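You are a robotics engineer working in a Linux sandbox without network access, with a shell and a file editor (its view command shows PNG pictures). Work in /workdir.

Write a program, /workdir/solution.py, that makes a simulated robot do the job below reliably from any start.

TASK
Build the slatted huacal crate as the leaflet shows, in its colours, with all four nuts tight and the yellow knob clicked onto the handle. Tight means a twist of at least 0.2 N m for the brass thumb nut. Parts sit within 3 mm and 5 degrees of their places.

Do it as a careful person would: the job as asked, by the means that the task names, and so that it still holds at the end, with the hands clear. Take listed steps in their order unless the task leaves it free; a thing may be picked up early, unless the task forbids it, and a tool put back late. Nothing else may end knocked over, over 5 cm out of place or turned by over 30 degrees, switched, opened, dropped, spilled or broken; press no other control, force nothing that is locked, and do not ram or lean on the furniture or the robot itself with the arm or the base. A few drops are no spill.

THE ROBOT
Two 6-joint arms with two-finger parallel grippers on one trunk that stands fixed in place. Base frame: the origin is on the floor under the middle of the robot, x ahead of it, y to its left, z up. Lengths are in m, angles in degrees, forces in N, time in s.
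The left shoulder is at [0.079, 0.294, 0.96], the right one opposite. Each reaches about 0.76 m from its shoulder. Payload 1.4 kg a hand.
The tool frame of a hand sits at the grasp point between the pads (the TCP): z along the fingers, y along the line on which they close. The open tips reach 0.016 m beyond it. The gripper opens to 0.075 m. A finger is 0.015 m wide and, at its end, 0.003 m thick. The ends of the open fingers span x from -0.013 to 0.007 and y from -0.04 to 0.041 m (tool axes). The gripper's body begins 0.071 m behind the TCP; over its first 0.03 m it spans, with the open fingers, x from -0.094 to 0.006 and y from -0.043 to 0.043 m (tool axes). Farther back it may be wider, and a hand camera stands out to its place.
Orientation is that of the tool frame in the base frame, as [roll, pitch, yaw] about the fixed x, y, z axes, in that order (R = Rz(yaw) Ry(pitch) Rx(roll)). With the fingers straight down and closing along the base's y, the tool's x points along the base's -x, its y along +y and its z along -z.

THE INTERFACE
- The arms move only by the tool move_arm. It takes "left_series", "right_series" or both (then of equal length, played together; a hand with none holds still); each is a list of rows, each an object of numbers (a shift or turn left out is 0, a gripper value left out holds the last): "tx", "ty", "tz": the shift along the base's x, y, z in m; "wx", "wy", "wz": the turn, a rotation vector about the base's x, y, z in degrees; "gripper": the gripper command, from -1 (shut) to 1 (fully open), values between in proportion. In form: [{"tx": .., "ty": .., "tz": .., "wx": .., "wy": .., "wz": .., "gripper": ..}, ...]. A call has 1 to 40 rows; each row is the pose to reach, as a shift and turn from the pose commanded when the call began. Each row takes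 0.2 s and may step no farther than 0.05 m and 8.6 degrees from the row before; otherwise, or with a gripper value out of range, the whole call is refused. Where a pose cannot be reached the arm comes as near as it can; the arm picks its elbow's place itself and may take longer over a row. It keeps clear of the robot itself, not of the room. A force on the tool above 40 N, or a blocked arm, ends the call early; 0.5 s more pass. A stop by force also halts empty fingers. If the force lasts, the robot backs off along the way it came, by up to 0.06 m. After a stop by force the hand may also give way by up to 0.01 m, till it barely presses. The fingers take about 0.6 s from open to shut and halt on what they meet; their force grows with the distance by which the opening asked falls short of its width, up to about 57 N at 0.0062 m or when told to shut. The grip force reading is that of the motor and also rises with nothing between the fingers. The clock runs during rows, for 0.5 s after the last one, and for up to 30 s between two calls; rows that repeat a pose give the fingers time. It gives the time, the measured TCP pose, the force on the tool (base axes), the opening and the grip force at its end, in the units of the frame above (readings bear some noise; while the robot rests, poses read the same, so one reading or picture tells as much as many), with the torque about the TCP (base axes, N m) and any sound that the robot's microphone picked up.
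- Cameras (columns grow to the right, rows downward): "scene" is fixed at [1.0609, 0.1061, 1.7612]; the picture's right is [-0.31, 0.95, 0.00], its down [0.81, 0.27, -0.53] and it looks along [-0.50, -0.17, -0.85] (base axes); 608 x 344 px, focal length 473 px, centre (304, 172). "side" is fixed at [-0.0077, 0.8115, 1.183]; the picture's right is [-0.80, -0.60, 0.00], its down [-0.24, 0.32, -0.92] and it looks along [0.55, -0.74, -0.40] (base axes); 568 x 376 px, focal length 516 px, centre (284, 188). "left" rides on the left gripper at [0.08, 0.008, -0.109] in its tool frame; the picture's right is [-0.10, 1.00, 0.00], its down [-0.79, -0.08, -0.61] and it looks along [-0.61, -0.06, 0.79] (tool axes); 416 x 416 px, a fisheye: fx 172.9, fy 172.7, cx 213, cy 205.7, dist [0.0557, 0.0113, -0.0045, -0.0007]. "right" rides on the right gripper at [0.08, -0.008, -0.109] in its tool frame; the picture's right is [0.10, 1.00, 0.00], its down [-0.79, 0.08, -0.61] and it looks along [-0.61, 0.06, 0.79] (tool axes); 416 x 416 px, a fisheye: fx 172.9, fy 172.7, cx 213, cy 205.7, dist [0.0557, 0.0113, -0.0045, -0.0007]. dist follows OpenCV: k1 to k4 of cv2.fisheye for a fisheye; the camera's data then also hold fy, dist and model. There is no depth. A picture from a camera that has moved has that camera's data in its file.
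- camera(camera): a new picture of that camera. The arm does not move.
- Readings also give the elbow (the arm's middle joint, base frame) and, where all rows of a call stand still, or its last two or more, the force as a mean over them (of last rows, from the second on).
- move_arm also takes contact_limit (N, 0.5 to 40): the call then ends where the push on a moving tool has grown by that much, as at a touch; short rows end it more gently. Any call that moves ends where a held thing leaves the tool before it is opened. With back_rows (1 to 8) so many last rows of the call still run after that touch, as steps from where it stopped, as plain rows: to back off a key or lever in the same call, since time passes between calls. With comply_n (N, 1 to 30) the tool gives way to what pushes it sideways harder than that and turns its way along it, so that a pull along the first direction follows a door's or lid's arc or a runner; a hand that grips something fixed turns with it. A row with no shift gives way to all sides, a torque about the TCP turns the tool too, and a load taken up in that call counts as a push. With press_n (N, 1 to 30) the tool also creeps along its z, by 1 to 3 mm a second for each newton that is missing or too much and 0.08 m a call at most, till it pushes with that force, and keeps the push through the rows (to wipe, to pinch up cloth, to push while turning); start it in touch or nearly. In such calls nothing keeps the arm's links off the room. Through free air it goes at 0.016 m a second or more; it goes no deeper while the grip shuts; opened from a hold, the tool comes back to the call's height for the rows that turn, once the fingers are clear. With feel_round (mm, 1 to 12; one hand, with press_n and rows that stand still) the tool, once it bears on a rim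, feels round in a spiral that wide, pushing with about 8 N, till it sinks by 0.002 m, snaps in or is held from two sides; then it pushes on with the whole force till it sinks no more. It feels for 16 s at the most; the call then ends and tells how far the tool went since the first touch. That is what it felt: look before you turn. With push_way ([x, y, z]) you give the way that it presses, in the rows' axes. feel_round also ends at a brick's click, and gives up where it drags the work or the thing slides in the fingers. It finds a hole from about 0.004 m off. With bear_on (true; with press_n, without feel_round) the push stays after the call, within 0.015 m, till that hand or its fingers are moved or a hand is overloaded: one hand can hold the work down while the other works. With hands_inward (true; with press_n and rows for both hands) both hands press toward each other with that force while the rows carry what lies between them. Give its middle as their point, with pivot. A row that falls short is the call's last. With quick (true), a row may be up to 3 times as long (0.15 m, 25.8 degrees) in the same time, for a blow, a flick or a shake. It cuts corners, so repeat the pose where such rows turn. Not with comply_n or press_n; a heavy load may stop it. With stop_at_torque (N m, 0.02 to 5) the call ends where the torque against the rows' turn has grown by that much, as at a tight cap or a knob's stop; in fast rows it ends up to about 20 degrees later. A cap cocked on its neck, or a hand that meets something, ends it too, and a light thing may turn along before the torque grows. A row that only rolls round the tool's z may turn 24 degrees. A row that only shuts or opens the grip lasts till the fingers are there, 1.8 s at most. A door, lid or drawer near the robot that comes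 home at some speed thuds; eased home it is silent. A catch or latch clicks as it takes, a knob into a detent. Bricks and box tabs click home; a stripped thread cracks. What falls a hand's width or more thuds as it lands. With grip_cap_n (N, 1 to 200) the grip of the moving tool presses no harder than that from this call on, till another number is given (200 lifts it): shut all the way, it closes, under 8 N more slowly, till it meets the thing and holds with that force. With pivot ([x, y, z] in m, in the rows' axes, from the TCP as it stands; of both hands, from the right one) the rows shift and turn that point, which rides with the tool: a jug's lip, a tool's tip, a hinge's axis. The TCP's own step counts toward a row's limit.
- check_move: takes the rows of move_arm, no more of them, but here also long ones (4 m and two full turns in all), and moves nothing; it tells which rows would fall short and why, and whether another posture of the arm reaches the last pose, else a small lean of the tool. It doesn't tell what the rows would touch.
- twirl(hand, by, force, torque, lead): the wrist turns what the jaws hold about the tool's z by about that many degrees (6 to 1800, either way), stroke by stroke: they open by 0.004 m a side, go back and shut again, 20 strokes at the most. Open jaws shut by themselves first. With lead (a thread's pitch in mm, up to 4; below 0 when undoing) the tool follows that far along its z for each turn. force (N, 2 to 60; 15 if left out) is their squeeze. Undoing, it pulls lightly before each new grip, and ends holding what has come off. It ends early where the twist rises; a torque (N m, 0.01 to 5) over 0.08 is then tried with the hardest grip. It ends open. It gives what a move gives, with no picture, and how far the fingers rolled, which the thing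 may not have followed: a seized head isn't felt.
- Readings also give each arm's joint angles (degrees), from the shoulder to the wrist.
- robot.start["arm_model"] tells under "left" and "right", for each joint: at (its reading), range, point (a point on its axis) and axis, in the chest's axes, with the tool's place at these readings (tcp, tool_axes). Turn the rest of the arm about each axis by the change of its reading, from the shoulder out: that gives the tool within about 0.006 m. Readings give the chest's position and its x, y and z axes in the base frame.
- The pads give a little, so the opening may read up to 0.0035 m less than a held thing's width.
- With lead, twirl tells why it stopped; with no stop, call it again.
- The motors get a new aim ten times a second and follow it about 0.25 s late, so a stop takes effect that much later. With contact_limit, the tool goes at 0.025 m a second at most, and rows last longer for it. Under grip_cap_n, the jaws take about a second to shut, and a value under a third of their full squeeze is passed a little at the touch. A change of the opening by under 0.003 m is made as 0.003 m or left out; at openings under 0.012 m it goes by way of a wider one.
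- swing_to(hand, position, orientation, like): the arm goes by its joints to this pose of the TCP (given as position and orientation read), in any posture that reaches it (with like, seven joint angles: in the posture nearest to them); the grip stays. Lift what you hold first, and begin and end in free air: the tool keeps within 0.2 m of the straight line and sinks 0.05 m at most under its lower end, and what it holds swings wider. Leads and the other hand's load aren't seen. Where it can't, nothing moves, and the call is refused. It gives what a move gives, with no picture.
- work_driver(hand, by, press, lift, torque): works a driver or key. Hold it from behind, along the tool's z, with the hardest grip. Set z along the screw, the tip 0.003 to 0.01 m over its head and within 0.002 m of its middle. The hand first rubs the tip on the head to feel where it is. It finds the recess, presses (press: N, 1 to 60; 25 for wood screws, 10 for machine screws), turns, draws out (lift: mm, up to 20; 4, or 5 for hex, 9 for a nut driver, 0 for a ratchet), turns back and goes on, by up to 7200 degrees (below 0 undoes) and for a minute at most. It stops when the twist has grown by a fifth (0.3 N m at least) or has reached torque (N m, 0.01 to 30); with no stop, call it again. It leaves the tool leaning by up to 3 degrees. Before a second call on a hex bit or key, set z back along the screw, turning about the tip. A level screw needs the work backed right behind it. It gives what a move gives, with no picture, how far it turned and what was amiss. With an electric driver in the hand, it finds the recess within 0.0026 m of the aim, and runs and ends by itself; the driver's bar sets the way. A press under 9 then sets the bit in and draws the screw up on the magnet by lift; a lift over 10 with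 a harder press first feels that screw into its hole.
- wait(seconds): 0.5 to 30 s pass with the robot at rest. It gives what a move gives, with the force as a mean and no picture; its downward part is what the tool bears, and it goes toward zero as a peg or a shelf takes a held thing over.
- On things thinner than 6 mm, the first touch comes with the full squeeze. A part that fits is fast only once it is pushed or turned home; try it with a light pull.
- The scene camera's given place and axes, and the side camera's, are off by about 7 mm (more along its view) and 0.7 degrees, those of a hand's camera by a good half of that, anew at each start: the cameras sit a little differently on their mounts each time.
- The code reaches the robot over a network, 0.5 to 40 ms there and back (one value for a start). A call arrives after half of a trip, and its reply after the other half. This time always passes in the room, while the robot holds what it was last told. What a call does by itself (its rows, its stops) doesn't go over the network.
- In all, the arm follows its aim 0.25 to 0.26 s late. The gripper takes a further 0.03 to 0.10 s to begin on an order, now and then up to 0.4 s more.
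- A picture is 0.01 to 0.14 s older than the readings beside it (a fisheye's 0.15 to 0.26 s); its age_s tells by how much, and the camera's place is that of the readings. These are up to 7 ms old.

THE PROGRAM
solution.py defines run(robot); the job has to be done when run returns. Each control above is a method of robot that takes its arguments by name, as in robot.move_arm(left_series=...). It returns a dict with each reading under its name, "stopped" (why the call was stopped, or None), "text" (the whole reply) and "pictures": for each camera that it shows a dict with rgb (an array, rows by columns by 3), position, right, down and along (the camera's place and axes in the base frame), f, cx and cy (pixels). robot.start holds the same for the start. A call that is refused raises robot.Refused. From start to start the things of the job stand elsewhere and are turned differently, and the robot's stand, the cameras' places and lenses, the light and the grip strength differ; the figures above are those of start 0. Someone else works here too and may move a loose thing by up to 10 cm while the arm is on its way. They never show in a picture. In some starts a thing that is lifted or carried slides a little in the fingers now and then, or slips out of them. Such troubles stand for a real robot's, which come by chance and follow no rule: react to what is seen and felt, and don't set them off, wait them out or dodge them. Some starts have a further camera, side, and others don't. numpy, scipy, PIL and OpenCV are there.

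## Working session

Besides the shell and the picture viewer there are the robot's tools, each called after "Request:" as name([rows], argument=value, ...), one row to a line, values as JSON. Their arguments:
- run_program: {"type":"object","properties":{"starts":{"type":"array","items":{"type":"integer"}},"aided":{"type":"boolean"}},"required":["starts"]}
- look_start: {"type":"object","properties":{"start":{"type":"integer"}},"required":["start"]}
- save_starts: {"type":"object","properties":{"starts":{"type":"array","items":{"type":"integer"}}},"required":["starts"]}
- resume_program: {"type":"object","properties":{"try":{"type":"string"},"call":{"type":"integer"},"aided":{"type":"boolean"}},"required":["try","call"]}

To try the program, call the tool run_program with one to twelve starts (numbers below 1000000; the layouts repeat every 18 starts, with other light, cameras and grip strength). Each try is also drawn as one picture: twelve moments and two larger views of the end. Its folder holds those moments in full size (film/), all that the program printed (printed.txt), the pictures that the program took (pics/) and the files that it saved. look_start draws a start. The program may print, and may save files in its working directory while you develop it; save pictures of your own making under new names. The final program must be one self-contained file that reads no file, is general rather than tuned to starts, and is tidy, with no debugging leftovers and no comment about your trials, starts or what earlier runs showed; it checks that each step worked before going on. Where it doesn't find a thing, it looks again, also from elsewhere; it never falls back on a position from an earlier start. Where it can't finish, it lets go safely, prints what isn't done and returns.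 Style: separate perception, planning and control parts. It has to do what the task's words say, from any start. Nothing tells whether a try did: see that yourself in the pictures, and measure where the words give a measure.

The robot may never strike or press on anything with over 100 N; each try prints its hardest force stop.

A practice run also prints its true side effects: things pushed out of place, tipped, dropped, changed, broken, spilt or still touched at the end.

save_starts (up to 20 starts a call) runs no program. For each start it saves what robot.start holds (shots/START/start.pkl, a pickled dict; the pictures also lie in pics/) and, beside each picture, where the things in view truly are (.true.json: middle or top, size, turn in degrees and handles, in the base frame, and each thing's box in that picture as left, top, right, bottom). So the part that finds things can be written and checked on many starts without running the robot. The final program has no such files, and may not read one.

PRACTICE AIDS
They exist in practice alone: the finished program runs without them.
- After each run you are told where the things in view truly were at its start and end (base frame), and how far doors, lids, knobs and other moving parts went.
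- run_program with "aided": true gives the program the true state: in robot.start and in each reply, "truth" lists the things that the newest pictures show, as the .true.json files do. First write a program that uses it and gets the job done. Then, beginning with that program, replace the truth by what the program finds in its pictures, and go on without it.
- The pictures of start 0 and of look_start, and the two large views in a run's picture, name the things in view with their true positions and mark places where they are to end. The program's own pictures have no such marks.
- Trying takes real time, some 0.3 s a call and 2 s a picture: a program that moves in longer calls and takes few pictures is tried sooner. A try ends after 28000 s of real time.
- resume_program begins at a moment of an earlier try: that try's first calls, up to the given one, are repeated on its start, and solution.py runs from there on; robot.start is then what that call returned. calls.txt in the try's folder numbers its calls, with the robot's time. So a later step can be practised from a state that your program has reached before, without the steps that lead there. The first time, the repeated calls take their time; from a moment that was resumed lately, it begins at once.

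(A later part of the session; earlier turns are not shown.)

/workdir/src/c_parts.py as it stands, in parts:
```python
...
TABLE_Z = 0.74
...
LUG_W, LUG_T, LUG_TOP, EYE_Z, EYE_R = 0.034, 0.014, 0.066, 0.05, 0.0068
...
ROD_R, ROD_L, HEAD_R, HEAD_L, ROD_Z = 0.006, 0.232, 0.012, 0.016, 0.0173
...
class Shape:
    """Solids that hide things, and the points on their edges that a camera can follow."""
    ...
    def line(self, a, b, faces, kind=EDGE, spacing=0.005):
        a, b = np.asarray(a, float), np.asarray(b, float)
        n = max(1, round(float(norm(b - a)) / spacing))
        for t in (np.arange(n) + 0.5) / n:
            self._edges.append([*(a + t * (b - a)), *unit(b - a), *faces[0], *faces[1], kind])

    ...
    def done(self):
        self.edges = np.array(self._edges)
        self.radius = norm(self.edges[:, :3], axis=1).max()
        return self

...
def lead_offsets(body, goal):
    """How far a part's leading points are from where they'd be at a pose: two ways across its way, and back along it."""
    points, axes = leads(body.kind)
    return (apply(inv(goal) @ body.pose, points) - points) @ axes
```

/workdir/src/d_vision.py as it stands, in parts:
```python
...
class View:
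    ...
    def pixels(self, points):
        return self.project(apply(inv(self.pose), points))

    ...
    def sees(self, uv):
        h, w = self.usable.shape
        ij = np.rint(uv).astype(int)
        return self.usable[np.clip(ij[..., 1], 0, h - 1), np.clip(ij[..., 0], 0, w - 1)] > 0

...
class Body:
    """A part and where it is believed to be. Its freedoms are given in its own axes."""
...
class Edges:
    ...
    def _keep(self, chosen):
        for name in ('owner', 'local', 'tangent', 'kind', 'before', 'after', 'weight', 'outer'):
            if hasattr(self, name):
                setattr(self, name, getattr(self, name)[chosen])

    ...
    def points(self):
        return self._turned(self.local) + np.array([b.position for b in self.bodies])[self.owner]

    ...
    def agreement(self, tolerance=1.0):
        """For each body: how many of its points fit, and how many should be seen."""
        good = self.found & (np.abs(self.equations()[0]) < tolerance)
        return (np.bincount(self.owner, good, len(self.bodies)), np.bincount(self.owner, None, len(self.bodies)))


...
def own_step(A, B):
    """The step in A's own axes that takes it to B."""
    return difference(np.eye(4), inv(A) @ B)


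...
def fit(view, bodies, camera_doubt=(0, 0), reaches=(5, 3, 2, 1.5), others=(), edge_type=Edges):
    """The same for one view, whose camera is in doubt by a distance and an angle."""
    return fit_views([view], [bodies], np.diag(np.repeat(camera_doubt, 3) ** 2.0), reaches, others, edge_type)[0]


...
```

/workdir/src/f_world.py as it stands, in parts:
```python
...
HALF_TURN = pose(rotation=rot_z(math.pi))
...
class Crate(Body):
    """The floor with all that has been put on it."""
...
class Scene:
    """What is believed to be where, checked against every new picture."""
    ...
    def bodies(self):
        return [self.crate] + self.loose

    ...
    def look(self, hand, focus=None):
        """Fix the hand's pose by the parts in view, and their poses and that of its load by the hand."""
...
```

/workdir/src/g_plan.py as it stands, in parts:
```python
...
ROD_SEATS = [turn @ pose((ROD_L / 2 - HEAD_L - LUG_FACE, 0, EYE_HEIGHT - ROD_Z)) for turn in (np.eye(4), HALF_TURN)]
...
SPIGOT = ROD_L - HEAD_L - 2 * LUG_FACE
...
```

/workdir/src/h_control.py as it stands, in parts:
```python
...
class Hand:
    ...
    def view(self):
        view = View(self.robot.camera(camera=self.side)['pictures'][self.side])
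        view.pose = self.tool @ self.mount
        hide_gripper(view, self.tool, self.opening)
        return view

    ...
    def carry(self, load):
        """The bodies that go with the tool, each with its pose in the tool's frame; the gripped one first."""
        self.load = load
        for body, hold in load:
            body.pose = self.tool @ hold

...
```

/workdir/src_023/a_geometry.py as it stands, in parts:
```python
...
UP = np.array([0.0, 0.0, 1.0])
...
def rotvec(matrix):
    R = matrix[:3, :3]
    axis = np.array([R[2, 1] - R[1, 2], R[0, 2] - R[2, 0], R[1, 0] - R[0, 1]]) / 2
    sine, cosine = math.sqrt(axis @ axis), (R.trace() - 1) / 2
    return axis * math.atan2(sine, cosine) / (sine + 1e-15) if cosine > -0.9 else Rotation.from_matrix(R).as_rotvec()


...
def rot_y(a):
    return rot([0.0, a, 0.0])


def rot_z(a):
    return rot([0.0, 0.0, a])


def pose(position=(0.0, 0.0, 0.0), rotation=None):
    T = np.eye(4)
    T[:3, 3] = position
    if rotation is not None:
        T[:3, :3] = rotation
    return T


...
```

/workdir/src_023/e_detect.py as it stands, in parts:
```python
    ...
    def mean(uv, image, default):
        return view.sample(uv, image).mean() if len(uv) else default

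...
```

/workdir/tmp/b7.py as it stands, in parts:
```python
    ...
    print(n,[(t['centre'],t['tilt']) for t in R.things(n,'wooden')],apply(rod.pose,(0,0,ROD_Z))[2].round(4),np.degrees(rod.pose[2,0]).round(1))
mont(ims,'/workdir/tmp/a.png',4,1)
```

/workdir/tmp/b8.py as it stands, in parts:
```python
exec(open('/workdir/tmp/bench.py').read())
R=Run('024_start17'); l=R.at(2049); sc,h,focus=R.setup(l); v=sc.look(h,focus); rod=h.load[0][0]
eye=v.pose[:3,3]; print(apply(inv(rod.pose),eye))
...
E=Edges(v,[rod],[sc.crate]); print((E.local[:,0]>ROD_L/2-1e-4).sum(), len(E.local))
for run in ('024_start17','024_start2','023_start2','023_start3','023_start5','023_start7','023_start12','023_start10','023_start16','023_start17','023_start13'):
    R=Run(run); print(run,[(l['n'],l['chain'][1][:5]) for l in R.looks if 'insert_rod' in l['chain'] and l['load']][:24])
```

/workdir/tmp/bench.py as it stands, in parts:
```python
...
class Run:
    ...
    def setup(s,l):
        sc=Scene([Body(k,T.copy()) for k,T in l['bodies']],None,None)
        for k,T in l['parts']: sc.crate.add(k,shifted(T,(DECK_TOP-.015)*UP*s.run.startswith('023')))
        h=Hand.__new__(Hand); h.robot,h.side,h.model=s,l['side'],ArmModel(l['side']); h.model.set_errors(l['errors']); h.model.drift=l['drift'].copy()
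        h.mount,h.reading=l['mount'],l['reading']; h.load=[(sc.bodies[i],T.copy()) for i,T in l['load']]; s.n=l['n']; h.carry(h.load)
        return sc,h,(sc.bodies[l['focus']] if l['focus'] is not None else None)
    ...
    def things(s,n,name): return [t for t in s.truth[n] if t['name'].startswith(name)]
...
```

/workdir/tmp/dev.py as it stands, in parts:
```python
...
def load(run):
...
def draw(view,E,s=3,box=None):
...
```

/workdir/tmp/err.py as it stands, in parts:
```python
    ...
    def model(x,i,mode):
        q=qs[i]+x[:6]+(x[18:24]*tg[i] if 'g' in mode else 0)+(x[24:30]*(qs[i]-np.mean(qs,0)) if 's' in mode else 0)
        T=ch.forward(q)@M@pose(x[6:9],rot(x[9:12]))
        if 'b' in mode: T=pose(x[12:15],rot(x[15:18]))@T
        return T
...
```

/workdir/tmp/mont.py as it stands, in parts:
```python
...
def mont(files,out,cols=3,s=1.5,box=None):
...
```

```bash
cd /workdir; cat > tmp/b9.py <<'EOF'
exec(open('/workdir/tmp/bench.py').read())
class Marks(Edges):
    def __init__(self, view, bodies, others=()):
        self.view, self.bodies = view, bodies
        edges = bodies[0].shape.edges
        self.local, self.tangent, self.kind = edges[:, :3], edges[:, 3:6], edges[:, 12].astype(int)
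        self.owner, self.weight = np.zeros(len(edges), int), np.ones(len(edges))
        self.before, self.after = np.zeros((len(edges), 3)), edges[:, 6:9]
        self._keep(view.sees(view.pixels(self.points())))
BL=np.array((-16,-16,32.))
def lug_marks():
    s=Shape(); h=LUG_W/2; top=LUG_TOP-EYE_Z
    # frame: x along the rod (away), y, z; origin at the eye on the face
    s.line((0,h,-0.016),(0,h,top-0.003),(-BL*SG,UP),spacing=0.002)
    s.line((0,-h,top-0.003),(0,-h,-0.016),(-BL*SG,UP),spacing=0.002)
    s.line((0,h-0.003,top),(0,-h+0.003,top),(np.array((20,30,45.))*SG,UP),spacing=0.002)
    s.line((LUG_T,h-0.003,top),(LUG_T,-h+0.003,top),(-np.array((0,10,60.))*SG,UP),spacing=0.002)
    return s.done()
def tip_marks():
    s=Shape(); a=np.radians(np.arange(-110,111,10)); P=ROD_R*np.column_stack([0*a,-np.sin(a),np.cos(a)])
    for p,q in zip(P,P[1:]): s.line(p,q,(-np.array((90,50,10.))*SG,UP))
    return s.done()
SG=int(sys.argv[1])
fa=Scene._fit_all
def mk(yawd,pos):
    def _fit_all(self, view, bodies, load, focus):
        ms=Body.may_slide
        Crate.may_slide=lambda s,d,a: ms(s,pos,yawd)
        r=fa(self,view,bodies,load,focus); del Crate.may_slide; return r
    return _fit_all
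Scene._fit_all=mk(.003,.003)
ims=[]; errs=[]
for run,cnt in (('024_start17',4),('024_start2',19),('023_start2',2),('023_start3',5),('023_start5',13),('023_start7',6),('023_start12',6)):
    R=Run(run); ls=[l for l in R.looks if 'insert_rod' in l['chain'] and l['load']][:cnt]; st=None
    for l in ls:
        sc,h,focus=R.setup(l)
        if st: sc.crate.pose=st[1].copy(); h.model.drift=st[2].copy(); h.carry([(h.load[0][0],st[0])])
        v=sc.look(h,focus); rod=h.load[0][0]
        seat=min(ROD_SEATS,key=lambda s:norm(rotvec(inv(sc.crate.pose@s)@rod.pose)))
        st=(h.hold,sc.crate.pose.copy(),h.model.drift.copy())
        off=lead_offsets(rod,sc.crate.pose@seat)[0]; rim=ROD_L-HEAD_L if off[2]>0.15 else SPIGOT+LUG_T
        if not -0.004<off[2]-rim<0.03: continue
        tr=R.things(l['n'],'wooden')[0]; tc=R.things(l['n'],'huacal')[0]
        C=pose((*tc['centre'][:2],TABLE_Z),rot_z(np.radians(tc['yaw']))); C=C if C[:3,0]@sc.crate.pose[:3,0]>0 else C@HALF_TURN
        Rr=rot_z(np.radians(tr['yaw']-90))@rot_y(np.radians(tr['tilt']-90)); T=pose(tr['centre'],Rr)@pose((0,0,-ROD_Z)); t=Body('rod',T)
        true=lead_offsets(t,C@seat)[0]
        lug=Body('lug',sc.crate.pose@seat@pose((ROD_L/2-rim,0,ROD_Z)),lug_marks()); tip=Body('tip',rod.pose@pose((ROD_L/2,0,ROD_Z)),tip_marks())
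        d=[]; Es=[]
        for b in (lug,tip):
            b.doubt=np.array([0,.004,.004,0,0,0]); b0=b.pose.copy(); E=fit(v,[b],(0,0),(4,2.5,1.5,1.5),(),Marks); d.append(own_step(b0,b.pose)[[2,1]]); Es.append(E)
        new=off[:2]+d[1]-d[0]
        print(run[2:],l['n'],'gap %.0f true %.0f'%((off[2]-rim)*1e3,(true[2]-rim)*1e3),'old',(off[:2]*1e3).round(1),'lug',(d[0]*1e3).round(1),'tip',(d[1]*1e3).round(1),'new',(new*1e3).round(1),'true',(true[:2]*1e3).round(1),'err %.1f -> %.1f'%((off[0]-true[0])*1e3,(new[0]-true[0])*1e3),[tuple(int(x[0]) for x in E.agreement()) for E in Es])
        errs.append(((off[0]-true[0])*1e3,(new[0]-true[0])*1e3))
        c=v.pixels(tip.position); box=np.rint(np.r_[c-(18,18),c+(18,16)]); v.rgb=v.rgb*1.5
        for nm in ('owner','local','tangent','kind','found','target','normal'): pass
        im=draw(v,Es[0],6,box); im2=draw(v,Es[1],6,box); m=(im2!=draw(v,None,6,box)).any(2); im[m]=im2[m]
        cv2.putText(im,run[2:]+'@%d'%l['n'],(3,14),0,.5,(0,255,255),1); ims.append(im)
print(np.mean(errs,0),np.std(errs,0))
mont(ims[:42],'/workdir/tmp/a.png',7,1)
EOF
python3 tmp/b9.py 1
```

```text
4_start17 2043 gap 25 true 31 old [13.8 -3.8] lug [-2.7  7.5] tip [-1.6 -6.4] new [ 15.  -17.8] true [12.  18.4] err 1.8 -> 3.0 [(23, 56), (13, 22)]
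4_start17 2046 gap 13 true 16 old [ 1.5 -0.4] lug [-2.2 -7.1] tip [1.3 8.5] new [ 5.  15.2] true [-2.   4.2] err 3.5 -> 7.0 [(18, 34), (6, 22)]
4_start17 2049 gap 13 true 13 old [ 0.2 -1.1] lug [-3.1 -7.5] tip [0. 0.] new [3.3 6.4] true [-2.  -5.9] err 2.2 -> 5.3 [(17, 33), (0, 22)]
4_start17 2051 gap 0 true 0 old [-2.1  1.4] lug [-2.3 -6.6] tip [2.1 8.3] new [ 2.3 16.2] true [-7.  -5.1] err 5.0 -> 9.4 [(16, 32), (4, 22)]
4_start2 1549 gap 30 true 37 old [-5.7 -7.1] lug [0.  3.7] tip [0. 0.] new [ -5.7 -10.8] true [ -5.  -29.1] err -0.6 -> -0.6 [(6, 19), (0, 22)]
4_start2 1552 gap 11 true 14 old [0.7 0.3] lug [ 0.  -6.8] tip [3.4 8.5] new [ 4.1 15.6] true [-0.  -3.2] err 0.7 -> 4.1 [(6, 13), (7, 22)]
4_start2 1555 gap 8 true 9 old [ 2.1 -0.5] lug [ 0.  -7.7] tip [0. 0.] new [2.1 7.2] true [-0.  -6.8] err 2.1 -> 2.1 [(6, 13), (0, 22)]
4_start2 1558 gap 5 true 6 old [ 2.5 -0.9] lug [ 0.  -7.7] tip [0. 0.] new [2.5 6.8] true [-2.  -9.6] err 4.5 -> 4.5 [(6, 13), (0, 22)]
4_start2 1561 gap 5 true 6 old [-1.2 -0.5] lug [ 0.  -7.8] tip [0. 0.] new [-1.2  7.3] true [ -6.  -12.6] err 4.8 -> 4.8 [(5, 11), (0, 22)]
4_start2 1563 gap 5 true 6 old [ 0.3 -0.4] lug [ 0.  -7.8] tip [0. 0.] new [0.3 7.3] true [ -5.  -12.6] err 5.3 -> 5.3 [(7, 12), (0, 22)]
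4_start2 1565 gap 1 true 1 old [-4.1 -0.9] lug [ 0.  -8.8] tip [0. 0.] new [-4.1  7.9] true [ -4.  -12.2] err -0.1 -> -0.1 [(6, 8), (0, 17)]
4_start2 1576 gap 11 true 13 old [ 2.  -2.1] lug [0. 0.] tip [0. 0.] new [ 2.  -2.1] true [-3. -8.] err 5.1 -> 5.1 [(0, 9), (0, 5)]
4_start2 1579 gap 5 true 8 old [1.7 0.8] lug [ 0.  -7.8] tip [0. 0.] new [1.7 8.6] true [ -3.  -11.6] err 4.8 -> 4.8 [(8, 8), (0, 5)]
4_start2 1582 gap 6 true 9 old [ 1.3 -0.4] lug [ 0.  -8.5] tip [0. 0.] new [1.3 8.1] true [ -4.  -11.6] err 5.4 -> 5.4 [(7, 7), (0, 3)]
4_start2 1585 gap 4 true 8 old [1.8 0.4] lug [ 0.  -8.2] tip [0. 0.] new [1.8 8.6] true [ -4.  -11.6] err 5.8 -> 5.8 [(8, 8), (0, 3)]
4_start2 1588 gap 6 true 9 old [ 0.9 -0. ] lug [ 0.  -8.3] tip [0. 0.] new [0.9 8.3] true [ -4.  -13.7] err 5.0 -> 5.0 [(6, 7), (0, 3)]
4_start2 1591 gap 6 true 9 old [ 1.2 -0.5] lug [ 0.  -9.1] tip [0. 0.] new [1.2 8.5] true [ -4.  -14.7] err 5.3 -> 5.3 [(7, 7), (0, 1)]
4_start2 1595 gap -0 true 4 old [-3.5  0.6] lug [ 0.  -7.9] tip [0. 0.] new [-3.5  8.5] true [ -7.  -17.2] err 3.5 -> 3.5 [(4, 4), (0, 0)]
3_start2 1638 gap 14 true 54 old [-45.8  -0.1] lug [0. 0.] tip [0. 0.] new [-45.8  -0.1] true [-45.1 -89.8] err -0.7 -> -0.7 [(0, 0), (0, 22)]
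3_start3 1547 gap 29 true 32 old [ 2.6 -3.5] lug [-2.7  0. ] tip [0. 0.] new [ 5.2 -3.5] true [ 1.  -7.2] err 1.6 -> 4.2 [(14, 46), (0, 22)]
3_start3 1550 gap 12 true 15 old [-1.3  3. ] lug [-3.4 -4.5] tip [6.7 6.8] new [ 8.8 14.3] true [-2.  -3.4] err 0.7 -> 10.8 [(16, 33), (10, 22)]
3_start3 1553 gap 5 true 8 old [-0.5  0.7] lug [-2.9 -6.8] tip [0. 0.] new [2.4 7.5] true [-2.  -2.3] err 1.5 -> 4.4 [(17, 34), (0, 22)]
3_start3 1556 gap 6 true 8 old [1.4 1.3] lug [-3.3 -6. ] tip [8.9 8.6] new [13.6 16. ] true [-0.   0.6] err 1.4 -> 13.6 [(18, 34), (18, 22)]
3_start3 1559 gap 6 true 8 old [0.2 0.6] lug [-2.8 -6.9] tip [0. 0.] new [3.  7.5] true [-1.   0.7] err 1.2 -> 4.0 [(17, 34), (0, 22)]
3_start5 1444 gap 27 true 34 old [ 1.4 -3.1] lug [0. 0.] tip [0. 0.] new [ 1.4 -3.1] true [ 2.  -2.2] err -0.6 -> -0.6 [(0, 14), (0, 22)]
3_start5 1447 gap 11 true 16 old [ 0.9 -2.1] lug [0. 0.] tip [ 8.9 -2.1] new [ 9.8 -4.3] true [ 2.  -6.9] err -1.1 -> 7.8 [(0, 18), (12, 22)]
3_start5 1450 gap 2 true 7 old [-1.8  0.5] lug [ 0.  -7.7] tip [0. 0.] new [-1.8  8.2] true [-2.  -8.2] err 0.3 -> 0.3 [(7, 14), (0, 22)]
3_start5 1453 gap 5 true 9 old [ 0.4 -1.3] lug [-0.  -8.3] tip [ 9.2 -3.4] new [9.6 3.6] true [-1.  -9.1] err 1.5 -> 10.6 [(5, 19), (12, 22)]
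3_start5 1455 gap 6 true 8 old [-1.1 -1.2] lug [ 0.  -8.3] tip [0. 0.] new [-1.1  7.1] true [ -3.  -10.2] err 2.0 -> 2.0 [(5, 14), (0, 22)]
3_start5 1466 gap 13 true 17 old [-1.7  0.8] lug [ 0.  -8.7] tip [-0.2  8.4] new [-1.9 18. ] true [-2.  -7.5] err 0.3 -> 0.1 [(12, 12), (9, 22)]
3_start5 1469 gap 9 true 14 old [0.2 0.7] lug [ 0.  -8.3] tip [0. 0.] new [0.2 9. ] true [ 1.  -0.5] err -0.8 -> -0.8 [(12, 14), (0, 22)]
3_start5 1472 gap 6 true 11 old [1.6 2.2] lug [ 0.  -6.8] tip [0. 0.] new [1.6 9. ] true [3.  9.4] err -1.5 -> -1.5 [(11, 16), (0, 22)]
3_start5 1474 gap 6 true 11 old [3.6 1.2] lug [-6.6 -6.9] tip [ 7.5 -1.6] new [17.7  6.5] true [ 4.  15.5] err -0.4 -> 13.7 [(16, 32), (8, 22)]
3_start7 1525 gap 28 true 31 old [ 7.6 -1.2] lug [-0.  -5.9] tip [0. 0.] new [7.6 4.7] true [ 8.  12.5] err -0.4 -> -0.4 [(6, 13), (0, 22)]
3_start7 1528 gap 11 true 12 old [ 2.7 -1.4] lug [ 0.  -7.6] tip [0. 0.] new [2.7 6.3] true [2. 4.] err 0.7 -> 0.7 [(5, 12), (0, 22)]
3_start7 1531 gap 14 true 60 old [-42.1   2.7] lug [0. 0.] tip [0. 0.] new [-42.1   2.7] true [-42.1 -86.8] err 0.1 -> 0.1 [(0, 0), (0, 22)]
3_start7 1534 gap 6 true 47 old [-40.6  -0.3] lug [0. 0.] tip [0. 0.] new [-40.6  -0.3] true [-40.1 -83.3] err -0.5 -> -0.5 [(0, 0), (0, 22)]
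3_start7 1537 gap 6 true 47 old [-40.    1.6] lug [0. 0.] tip [0. 0.] new [-40.    1.6] true [-40.1 -78.3] err 0.2 -> 0.2 [(0, 0), (0, 22)]
3_start7 1540 gap 7 true 50 old [-42.4   2.5] lug [0. 0.] tip [2.  3.6] new [-40.4   6.1] true [-42.1 -79.9] err -0.2 -> 1.8 [(0, 0), (3, 22)]
3_start12 1453 gap 26 true 29 old [ 3.9 -3.9] lug [-2.5  7.5] tip [ 2.8 -5.8] new [  9.2 -17.2] true [ 1.  -4.4] err 2.9 -> 8.2 [(24, 56), (5, 22)]
3_start12 1456 gap 11 true 12 old [ 1.7 -0.4] lug [-2.3 -7.2] tip [0. 0.] new [3.9 6.8] true [-1. -1.] err 2.7 -> 4.9 [(17, 36), (0, 22)]
3_start12 1459 gap 5 true 5 old [ 1.1 -0.7] lug [-2.1 -7.5] tip [0. 0.] new [3.2 6.8] true [-2.  -3.2] err 3.1 -> 5.2 [(17, 36), (0, 22)]
3_start12 1462 gap 16 true 48 old [-44.    0.8] lug [0. 0.] tip [0. 0.] new [-44.    0.8] true [-46.1 -77. ] err 2.2 -> 2.2 [(0, 0), (0, 22)]
3_start12 1465 gap 12 true 44 old [-43.1  -0.5] lug [0. 0.] tip [0. 0.] new [-43.1  -0.5] true [-47.1 -78.4] err 4.0 -> 4.0 [(0, 0), (0, 22)]
3_start12 1467 gap 13 true 45 old [-43.8  -0. ] lug [0. 0.] tip [ 3.1 -0.3] new [-40.7  -0.3] true [-48.1 -78.4] err 4.3 -> 7.4 [(0, 0), (3, 22)]
[1.961 4.027] [2.157 3.76 ]
```

```bash
cd /workdir; sed -i "s/        if not -0.004<off\[2\]-rim<0.03: continue/        if not -0.004<off[2]-rim<0.035 or off[0]<-0.02: continue/" tmp/b9.py; python3 tmp/b9.py -1
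```

```text
4_start17 2043 gap 25 true 31 old [13.8 -3.8] lug [ 3.6 -0.3] tip [ 5.1 -1.9] new [15.3 -5.4] true [12.  18.4] err 1.8 -> 3.3 [(31, 48), (22, 22)]
4_start17 2046 gap 13 true 16 old [ 1.5 -0.4] lug [-0.8  0.6] tip [-1.8  0.5] new [ 0.5 -0.5] true [-2.   4.2] err 3.5 -> 2.5 [(24, 42), (22, 22)]
4_start17 2049 gap 13 true 13 old [ 0.2 -1.1] lug [-0.9  1.6] tip [-2.5  0.2] new [-1.4 -2.5] true [-2.  -5.9] err 2.2 -> 0.6 [(26, 42), (22, 22)]
4_start17 2051 gap 0 true 0 old [-2.1  1.4] lug [-0.7  0.4] tip [-2.4  0.6] new [-3.8  1.6] true [-7.  -5.1] err 5.0 -> 3.3 [(23, 40), (22, 22)]
4_start2 1549 gap 30 true 37 old [-5.7 -7.1] lug [ 0.  -0.3] tip [ 0.3 -0.8] new [-5.4 -7.6] true [ -5.  -29.1] err -0.6 -> -0.4 [(5, 20), (22, 22)]
4_start2 1552 gap 11 true 14 old [0.7 0.3] lug [ 0.  -1.4] tip [-1.  -0.1] new [-0.3  1.5] true [-0.  -3.2] err 0.7 -> -0.3 [(7, 14), (22, 22)]
4_start2 1555 gap 8 true 9 old [ 2.1 -0.5] lug [-0.  -1.3] tip [-2.   0.2] new [0. 1.] true [-0.  -6.8] err 2.1 -> 0.0 [(6, 14), (22, 22)]
4_start2 1558 gap 5 true 6 old [ 2.5 -0.9] lug [ 0.  -1.1] tip [-3.   0.4] new [-0.5  0.6] true [-2.  -9.6] err 4.5 -> 1.5 [(7, 14), (22, 22)]
4_start2 1561 gap 5 true 6 old [-1.2 -0.5] lug [-0.  -1.4] tip [-3.2  0.3] new [-4.4  1.1] true [ -6.  -12.6] err 4.8 -> 1.6 [(5, 12), (22, 22)]
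4_start2 1563 gap 5 true 6 old [ 0.3 -0.4] lug [ 0.  -1.9] tip [-3.5  0.6] new [-3.3  2. ] true [ -5.  -12.6] err 5.3 -> 1.8 [(5, 13), (22, 22)]
4_start2 1565 gap 1 true 1 old [-4.1 -0.9] lug [-0.   0.8] tip [1.2 0.6] new [-2.9 -1.1] true [ -4.  -12.2] err -0.1 -> 1.1 [(2, 9), (13, 13)]
4_start2 1576 gap 11 true 13 old [ 2.  -2.1] lug [-0.  -0.1] tip [-0.9  0.6] new [ 1.2 -1.4] true [-3. -8.] err 5.1 -> 4.2 [(9, 9), (7, 11)]
4_start2 1579 gap 5 true 8 old [1.7 0.8] lug [0.  0.2] tip [-0.1 -2.1] new [ 1.7 -1.5] true [ -3.  -11.6] err 4.8 -> 4.7 [(9, 9), (3, 7)]
4_start2 1582 gap 6 true 9 old [ 1.3 -0.4] lug [-0.  -0.3] tip [-1.  -0.7] new [ 0.4 -0.8] true [ -4.  -11.6] err 5.4 -> 4.4 [(8, 8), (5, 7)]
4_start2 1585 gap 4 true 8 old [1.8 0.4] lug [0.  0.1] tip [-0.4 -1.7] new [ 1.4 -1.4] true [ -4.  -11.6] err 5.8 -> 5.4 [(8, 8), (2, 5)]
4_start2 1588 gap 6 true 9 old [ 0.9 -0. ] lug [ 0.  -0.4] tip [-0.8 -0.9] new [ 0.1 -0.5] true [ -4.  -13.7] err 5.0 -> 4.2 [(8, 8), (3, 5)]
4_start2 1591 gap 6 true 9 old [ 1.2 -0.5] lug [-0.  -0.4] tip [-0.2 -0.8] new [ 1.  -0.9] true [ -4.  -14.7] err 5.3 -> 5.1 [(7, 7), (1, 1)]
4_start2 1595 gap -0 true 4 old [-3.5  0.6] lug [-0.   0.5] tip [0. 0.] new [-3.5  0.1] true [ -7.  -17.2] err 3.5 -> 3.5 [(5, 5), (0, 0)]
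3_start2 1635 gap 32 true 36 old [ 6.1 -2.5] lug [-1.7 -0.1] tip [-2.3  0.1] new [ 5.5 -2.2] true [ 4.  -0.5] err 2.1 -> 1.5 [(21, 38), (22, 22)]
3_start3 1547 gap 29 true 32 old [ 2.6 -3.5] lug [-0.9 -0.2] tip [-1.7  0.3] new [ 1.8 -3. ] true [ 1.  -7.2] err 1.6 -> 0.8 [(25, 45), (22, 22)]
3_start3 1550 gap 12 true 15 old [-1.3  3. ] lug [-1.5 -0.2] tip [-1.4  0.1] new [-1.2  3.4] true [-2.  -3.4] err 0.7 -> 0.8 [(19, 38), (22, 22)]
3_start3 1553 gap 5 true 8 old [-0.5  0.7] lug [-0.9 -0. ] tip [-1.4  0.3] new [-0.9  0.9] true [-2.  -2.3] err 1.5 -> 1.1 [(21, 41), (22, 22)]
3_start3 1556 gap 6 true 8 old [1.4 1.3] lug [-1.4 -0.3] tip [-1.3  0.4] new [1.5 2. ] true [-0.   0.6] err 1.4 -> 1.5 [(20, 40), (22, 22)]
3_start3 1559 gap 6 true 8 old [0.2 0.6] lug [-1.  0.] tip [-1.   0.3] new [0.2 0.9] true [-1.   0.7] err 1.2 -> 1.2 [(22, 40), (22, 22)]
3_start5 1444 gap 27 true 34 old [ 1.4 -3.1] lug [ 0.  -1.1] tip [-0.1 -0.6] new [ 1.3 -2.6] true [ 2.  -2.2] err -0.6 -> -0.7 [(9, 14), (21, 22)]
3_start5 1447 gap 11 true 16 old [ 0.9 -2.1] lug [-2.3 -0.6] tip [-0.2 -0.5] new [ 3.  -2.1] true [ 2.  -6.9] err -1.1 -> 1.0 [(22, 32), (22, 22)]
3_start5 1450 gap 2 true 7 old [-1.8  0.5] lug [0.  0.6] tip [-0.4 -0.1] new [-2.1 -0.2] true [-2.  -8.2] err 0.3 -> -0.1 [(9, 14), (22, 22)]
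3_start5 1453 gap 5 true 9 old [ 0.4 -1.3] lug [-2.1  0.3] tip [-0.  -0.4] new [ 2.5 -2. ] true [-1.  -9.1] err 1.5 -> 3.5 [(22, 29), (22, 22)]
3_start5 1455 gap 6 true 8 old [-1.1 -1.2] lug [0.  0.1] tip [-0.5 -0.5] new [-1.6 -1.7] true [ -3.  -10.2] err 2.0 -> 1.4 [(8, 14), (21, 22)]
3_start5 1466 gap 13 true 17 old [-1.7  0.8] lug [-0.   0.8] tip [ 6.2 -0.8] new [ 4.5 -0.8] true [-2.  -7.5] err 0.3 -> 6.5 [(13, 13), (22, 22)]
3_start5 1469 gap 9 true 14 old [0.2 0.7] lug [-0.   1.2] tip [ 3.9 -0.4] new [ 4.1 -0.9] true [ 1.  -0.5] err -0.8 -> 3.1 [(14, 14), (22, 22)]
3_start5 1472 gap 6 true 11 old [1.6 2.2] lug [-0.1  1.8] tip [ 1.7 -0.8] new [ 3.3 -0.5] true [3.  9.4] err -1.5 -> 0.3 [(16, 16), (18, 22)]
3_start5 1474 gap 6 true 11 old [3.6 1.2] lug [0.  1.6] tip [ 0.8 -0.7] new [ 4.3 -1.1] true [ 4.  15.5] err -0.4 -> 0.3 [(27, 30), (22, 22)]
3_start7 1525 gap 28 true 31 old [ 7.6 -1.2] lug [-0.  -0.5] tip [-0.3  0.3] new [ 7.4 -0.3] true [ 8.  12.5] err -0.4 -> -0.7 [(7, 13), (22, 22)]
3_start7 1528 gap 11 true 12 old [ 2.7 -1.4] lug [ 0. -0.] tip [-0.6  0.2] new [ 2.1 -1.2] true [2. 4.] err 0.7 -> 0.1 [(8, 13), (22, 22)]
3_start12 1453 gap 26 true 29 old [ 3.9 -3.9] lug [-0.8  0.8] tip [-2.4  0.4] new [ 2.3 -4.2] true [ 1.  -4.4] err 2.9 -> 1.3 [(31, 56), (22, 22)]
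3_start12 1456 gap 11 true 12 old [ 1.7 -0.4] lug [-0.6  0.5] tip [-2.5  0.4] new [-0.2 -0.5] true [-1. -1.] err 2.7 -> 0.8 [(24, 42), (22, 22)]
3_start12 1459 gap 5 true 5 old [ 1.1 -0.7] lug [-0.5  0.3] tip [-2.4  0.4] new [-0.9 -0.6] true [-2.  -3.2] err 3.1 -> 1.1 [(24, 42), (22, 22)]
[2.131 1.878] [2.141 1.837]
```

View /workdir/tmp/a.png

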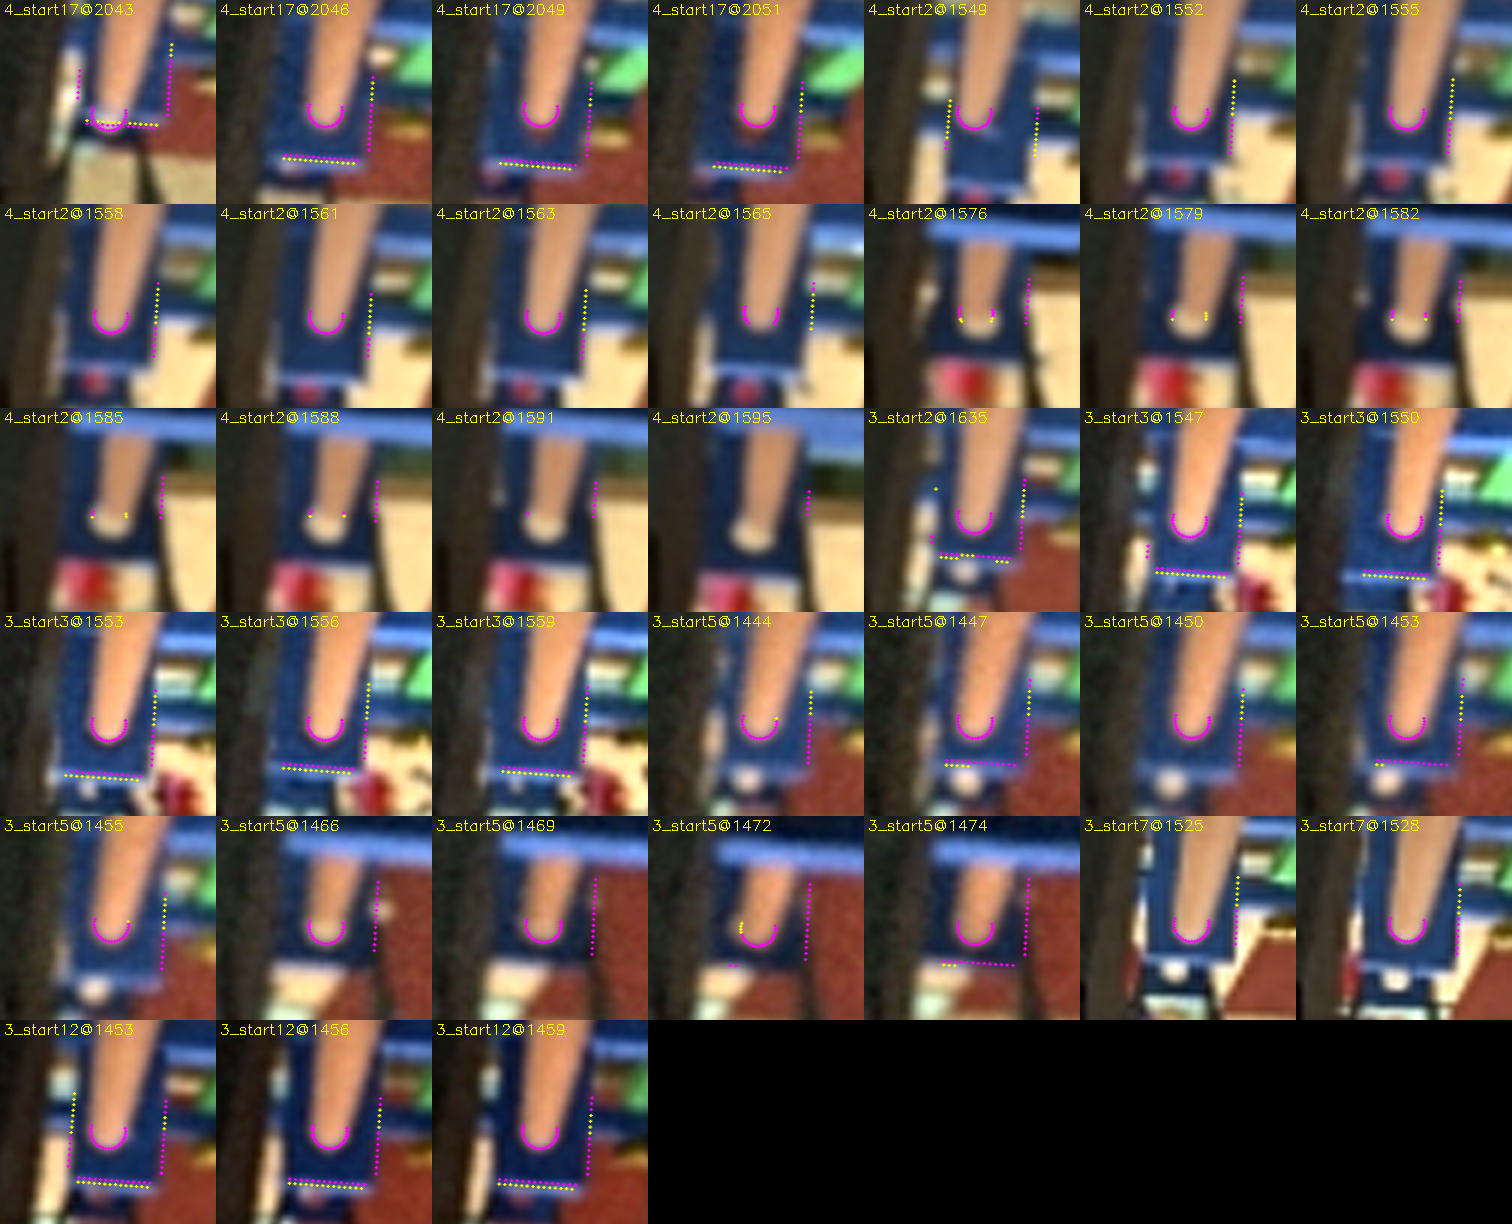

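```bash
cd /workdir; cat > tmp/b10.py <<'EOF'
exec(open('/workdir/tmp/dev.py').read())
for run,a,b in (('024_start17',2043,2058),('024_start2',1549,1604)):
    L=[e for e in load(run) if a<=e[0]<=b]; l0=None; c0=None
    for n,name,kw,r in L:
        if name=='camera':
            t=[t for t in r['truth'] if t['name'].startswith('huacal')][0]; c=np.r_[np.array(t['centre'][:2])*1e3,t['yaw']]; c0=c if c0 is None else c0
            w=[t for t in r['truth'] if t['name'].startswith('wooden')][0]
            print(n,'      crate',(c-c0).round(1),'rod',w['centre'],w['tilt'])
        else:
            l=np.array(r['left_position'])*1e3; l0=l if l0 is None else l0
            print(n,'helper',(l-l0).round(1),r['left_force'],'| right',r['right_position'],r['right_orientation'],r['right_force'])
EOF
python3 tmp/b10.py
```

```text
2043       crate [0. 0. 0.] rod [0.372, -0.223, 0.898] 88
2044 helper [0. 0. 0.] [0.6, 1.1, 7.7] | right [0.3809, -0.3223, 0.8962] [178.8, 33.2, -86.0] [0.3, 0.0, -0.1]
2045 helper [ 0.   0.  -0.1] [0.2, 0.0, 7.4] | right [0.3803, -0.3222, 0.8927] [178.7, 32.6, -86.0] [0.2, -0.6, -0.5]
2046       crate [0. 0. 0.] rod [0.372, -0.21, 0.888] 90
2047 helper [ 0.   0.  -0.1] [1.6, 0.9, 6.3] | right [0.3926, -0.3207, 0.8949] [179.5, 31.9, -82.8] [-0.5, -0.3, -0.2]
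2048 helper [ 0.   0.  -0.1] [1.4, 0.6, 6.9] | right [0.392, -0.3196, 0.8944] [179.1, 31.9, -83.0] [0.5, 0.4, -0.8]
2049       crate [0. 0. 0.] rod [0.378, -0.208, 0.888] 90
2050 helper [-0.1  0.  -0.1] [1.1, 1.4, 7.4] | right [0.3912, -0.3062, 0.8924] [178.7, 31.7, -82.7] [0.6, -2.1, 0.2]
2051       crate [0. 0. 0.] rod [0.377, -0.195, 0.885] 91
2052 helper [ 1.   4.  -0.4] [1.4, 5.0, 8.3] | right [0.395, -0.2977, 0.8891] [179.1, 21.6, -82.6] [2.0, -11.8, -0.2]
2053       crate [2. 5. 1.] rod [0.381, -0.191, 0.883] 90
2054 helper [ 1.8 26.  -0.2] [-1.3, 9.7, 10.6] | right [0.3881, -0.2716, 0.886] [178.5, 13.7, -86.6] [2.1, -19.9, -0.4]
2055       crate [ 9. 29.  4.] rod [0.383, -0.167, 0.881] 89
2056 helper [ 1.8 45.8 -0.7] [-0.9, 14.6, 13.0] | right [0.3682, -0.2434, 0.8832] [175.7, 6.5, -93.3] [1.4, -23.0, -1.1]
2057       crate [17. 52. 10.] rod [0.381, -0.143, 0.879] 88
2058 helper [ 1.8 46.  -0.7] [-1.3, 13.0, 13.3] | right [0.3666, -0.2423, 0.88] [175.0, 6.4, -93.7] [0.6, -22.0, -1.1]
1549       crate [0. 0. 0.] rod [0.35, -0.227, 0.889] 92
1550 helper [0. 0. 0.] [1.5, -0.6, 5.9] | right [0.3361, -0.317, 0.8974] [-179.9, 32.8, -94.9] [0.5, -2.0, -0.3]
1551 helper [-0.1  0.   0. ] [1.4, 0.6, 7.2] | right [0.3364, -0.3178, 0.8989] [-179.4, 33.2, -94.6] [1.0, -0.9, 0.6]
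1552       crate [-1.  0.  0.] rod [0.345, -0.206, 0.89] 90
1553 helper [-0.1  0.   0. ] [0.7, -0.2, 6.4] | right [0.3402, -0.3104, 0.8981] [-178.7, 33.0, -94.1] [0.7, -1.5, 0.4]
1554 helper [-0.1  0.   0. ] [1.3, 0.6, 7.2] | right [0.3383, -0.3131, 0.8987] [-178.7, 33.1, -94.1] [1.3, -0.1, 0.1]
1555       crate [-1.  0.  0.] rod [0.347, -0.201, 0.89] 90
1556 helper [-0.1  0.   0. ] [0.1, 1.0, 5.6] | right [0.3384, -0.3091, 0.8993] [-179.2, 32.9, -93.9] [0.4, 0.1, 0.2]
1557 helper [-0.1  0.   0. ] [1.5, -0.6, 5.6] | right [0.3409, -0.3098, 0.8989] [-178.8, 32.9, -93.7] [1.1, 0.4, -0.4]
1558       crate [-1.  0.  0.] rod [0.348, -0.198, 0.89] 91
1559 helper [-0.1  0.   0. ] [0.7, 1.1, 6.0] | right [0.3394, -0.3096, 0.8958] [-179.3, 32.5, -94.0] [0.8, -0.7, -0.3]
1560 helper [-0.1 -0.1  0. ] [1.0, 0.7, 6.3] | right [0.3394, -0.3098, 0.8962] [-179.3, 32.5, -94.1] [0.3, 0.3, -0.2]
1561       crate [-1.  0.  0.] rod [0.347, -0.198, 0.886] 91
1562 helper [-0.1 -0.1  0. ] [0.7, -0.2, 6.5] | right [0.3392, -0.3095, 0.8973] [-179.4, 32.5, -94.1] [0.8, -0.6, -0.2]
1563       crate [-1.  0.  0.] rod [0.347, -0.198, 0.887] 91
1564 helper [-0.2  0.  -0.1] [1.0, 1.3, 6.7] | right [0.3392, -0.3038, 0.8974] [-179.2, 30.4, -94.6] [0.6, -4.6, -0.1]
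1565       crate [-1.  0.  0.] rod [0.347, -0.193, 0.888] 91
1566 helper [-0.2 -0.1 -0.1] [0.1, 0.8, 6.8] | right [0.3396, -0.3082, 0.8985] [-178.6, 30.1, -94.5] [2.1, -0.3, 0.1]
1567 helper [-0.2 -0.1 -0.1] [0.6, 0.4, 6.6] | right [0.3405, -0.3101, 0.8976] [-178.9, 31.3, -94.2] [1.1, -0.4, -0.4]
1568 helper [-0.2 -0.1 -0.1] [0.1, 0.6, 5.5] | right [0.34, -0.3096, 0.8981] [-179.0, 31.4, -94.2] [0.2, -0.3, -1.0]
1569 helper [-0.2 -0.1 -0.1] [1.0, 0.2, 5.7] | right [0.3411, -0.2911, 0.8978] [-178.9, 31.5, -94.2] [-0.2, 0.1, -0.3]
1570       crate [-1.  0.  0.] rod [0.349, -0.18, 0.89] 90
1571 helper [-0.2 -0.1 -0.1] [-0.8, 0.2, 5.5] | right [0.3464, -0.2346, 0.8976] [-179.4, 31.6, -93.8] [0.8, -1.2, 0.1]
1572       crate [-1.  0.  1.] rod [0.354, -0.123, 0.889] 90
1573 helper [-0.2 -0.1 -0.1] [0.6, 0.1, 5.7] | right [0.3459, -0.1761, 0.8998] [-179.4, 31.1, -94.9] [-0.6, -0.6, 0.4]
1574       crate [-1.  0.  1.] rod [0.357, -0.066, 0.89] 91
1575 helper [-0.2  0.2  0. ] [1.5, -0.2, 5.9] | right [0.3499, -0.1264, 0.8994] [-179.5, 31.1, -94.9] [-0.6, -0.8, 0.2]
1576       crate [-1.  0.  1.] rod [0.361, -0.016, 0.889] 91
1577 helper [-0.2  0.1  0. ] [1.6, 0.6, 6.1] | right [0.351, -0.122, 0.8997] [-179.9, 31.0, -94.3] [-0.9, -0.4, 0.2]
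1578 helper [-0.1  0.1  0. ] [1.1, 0.8, 5.6] | right [0.3516, -0.1202, 0.8999] [179.8, 30.7, -94.1] [-2.1, -0.4, 0.4]
1579       crate [-1.  0.  1.] rod [0.361, -0.01, 0.889] 91
1580 helper [-0.2  0.1  0. ] [1.1, -0.9, 5.8] | right [0.3518, -0.1197, 0.8998] [179.9, 30.7, -94.0] [-1.3, -0.2, -1.3]
1581 helper [-0.2  0.1  0. ] [0.3, -0.2, 5.8] | right [0.3527, -0.1214, 0.899] [179.8, 30.7, -94.0] [-0.1, -0.5, 0.1]
1582       crate [-1.  0.  1.] rod [0.361, -0.011, 0.888] 91
1583 helper [-0.2  0.1  0. ] [1.1, -1.0, 5.9] | right [0.352, -0.1205, 0.8988] [179.7, 30.7, -94.1] [-0.1, -1.3, 0.3]
1584 helper [-0.2  0.1  0. ] [0.6, 0.0, 6.2] | right [0.3518, -0.1197, 0.8986] [179.8, 30.7, -94.0] [0.0, 0.1, -0.4]
1585       crate [-1.  0.  1.] rod [0.361, -0.01, 0.888] 91
1586 helper [-0.2  0.1 -0.1] [0.4, -0.4, 6.2] | right [0.3521, -0.1211, 0.8993] [179.4, 30.4, -94.2] [0.2, 0.5, 0.2]
1587 helper [-0.2  0.  -0.1] [0.9, 0.0, 5.7] | right [0.3526, -0.1215, 0.8992] [179.6, 30.4, -94.0] [1.1, -0.3, 0.4]
1588       crate [-1.  0.  1.] rod [0.361, -0.011, 0.888] 91
1589 helper [-0.2  0.  -0.1] [0.5, 0.1, 6.3] | right [0.3523, -0.1212, 0.899] [179.8, 30.5, -94.3] [1.6, 0.3, 1.3]
1590 helper [-0.3  0.  -0.1] [1.3, 1.4, 6.1] | right [0.3528, -0.1214, 0.8991] [-179.7, 30.3, -93.6] [2.1, -0.1, 2.3]
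1591       crate [-1.  0.  1.] rod [0.362, -0.011, 0.888] 91
1592 helper [-0.3  0.  -0.1] [0.8, 1.2, 5.9] | right [0.3524, -0.1208, 0.8995] [179.8, 30.0, -93.9] [-0.2, -0.6, 0.6]
1593 helper [-0.3  0.  -0.1] [0.0, 0.6, 5.9] | right [0.3522, -0.1188, 0.8993] [179.9, 30.1, -93.7] [0.6, -1.7, 1.3]
1594 helper [-0.3  0.  -0.1] [0.8, 1.3, 5.4] | right [0.3513, -0.1138, 0.8993] [-179.5, 28.6, -93.9] [-0.5, -4.3, 2.9]
1595       crate [-1.  0.  1.] rod [0.361, -0.005, 0.887] 92
1596 helper [-0.3  0.  -0.1] [1.0, 0.6, 6.8] | right [0.353, -0.1168, 0.8995] [-178.7, 28.7, -93.3] [2.2, 1.4, 1.2]
1597 helper [-0.3  0.  -0.1] [1.3, 0.0, 5.4] | right [0.3514, -0.1197, 0.8981] [179.8, 29.9, -94.3] [0.9, -0.5, 1.0]
1598 helper [-0.3  0.  -0.1] [0.4, -0.2, 5.0] | right [0.3513, -0.1199, 0.8981] [179.8, 29.9, -94.3] [0.4, -0.2, 0.2]
1599 helper [-0.3  0.  -0.1] [1.6, 0.1, 5.6] | right [0.3517, -0.106, 0.8977] [-179.9, 29.6, -94.6] [-0.6, -0.8, 0.5]
1600       crate [-1.  0.  1.] rod [0.363, 0.004, 0.889] 90
1601 helper [-0.4  0.  -0.2] [0.8, 0.5, 6.0] | right [0.3529, -0.09, 0.8982] [179.4, 28.2, -95.0] [-1.8, -3.5, 1.9]
1602       crate [-1.  0.  1.] rod [0.364, 0.019, 0.889] 90
1603 helper [-0.5  0.  -0.1] [1.2, 0.2, 5.8] | right [0.3536, -0.0895, 0.8981] [179.6, 27.7, -95.0] [1.0, -2.0, 1.8]
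1604 helper [-0.4  0.3  0.2] [0.5, 0.3, 1.3] | right [0.3536, -0.0895, 0.8981] [179.6, 27.7, -95.0] [0.2, -2.3, 0.6]
```

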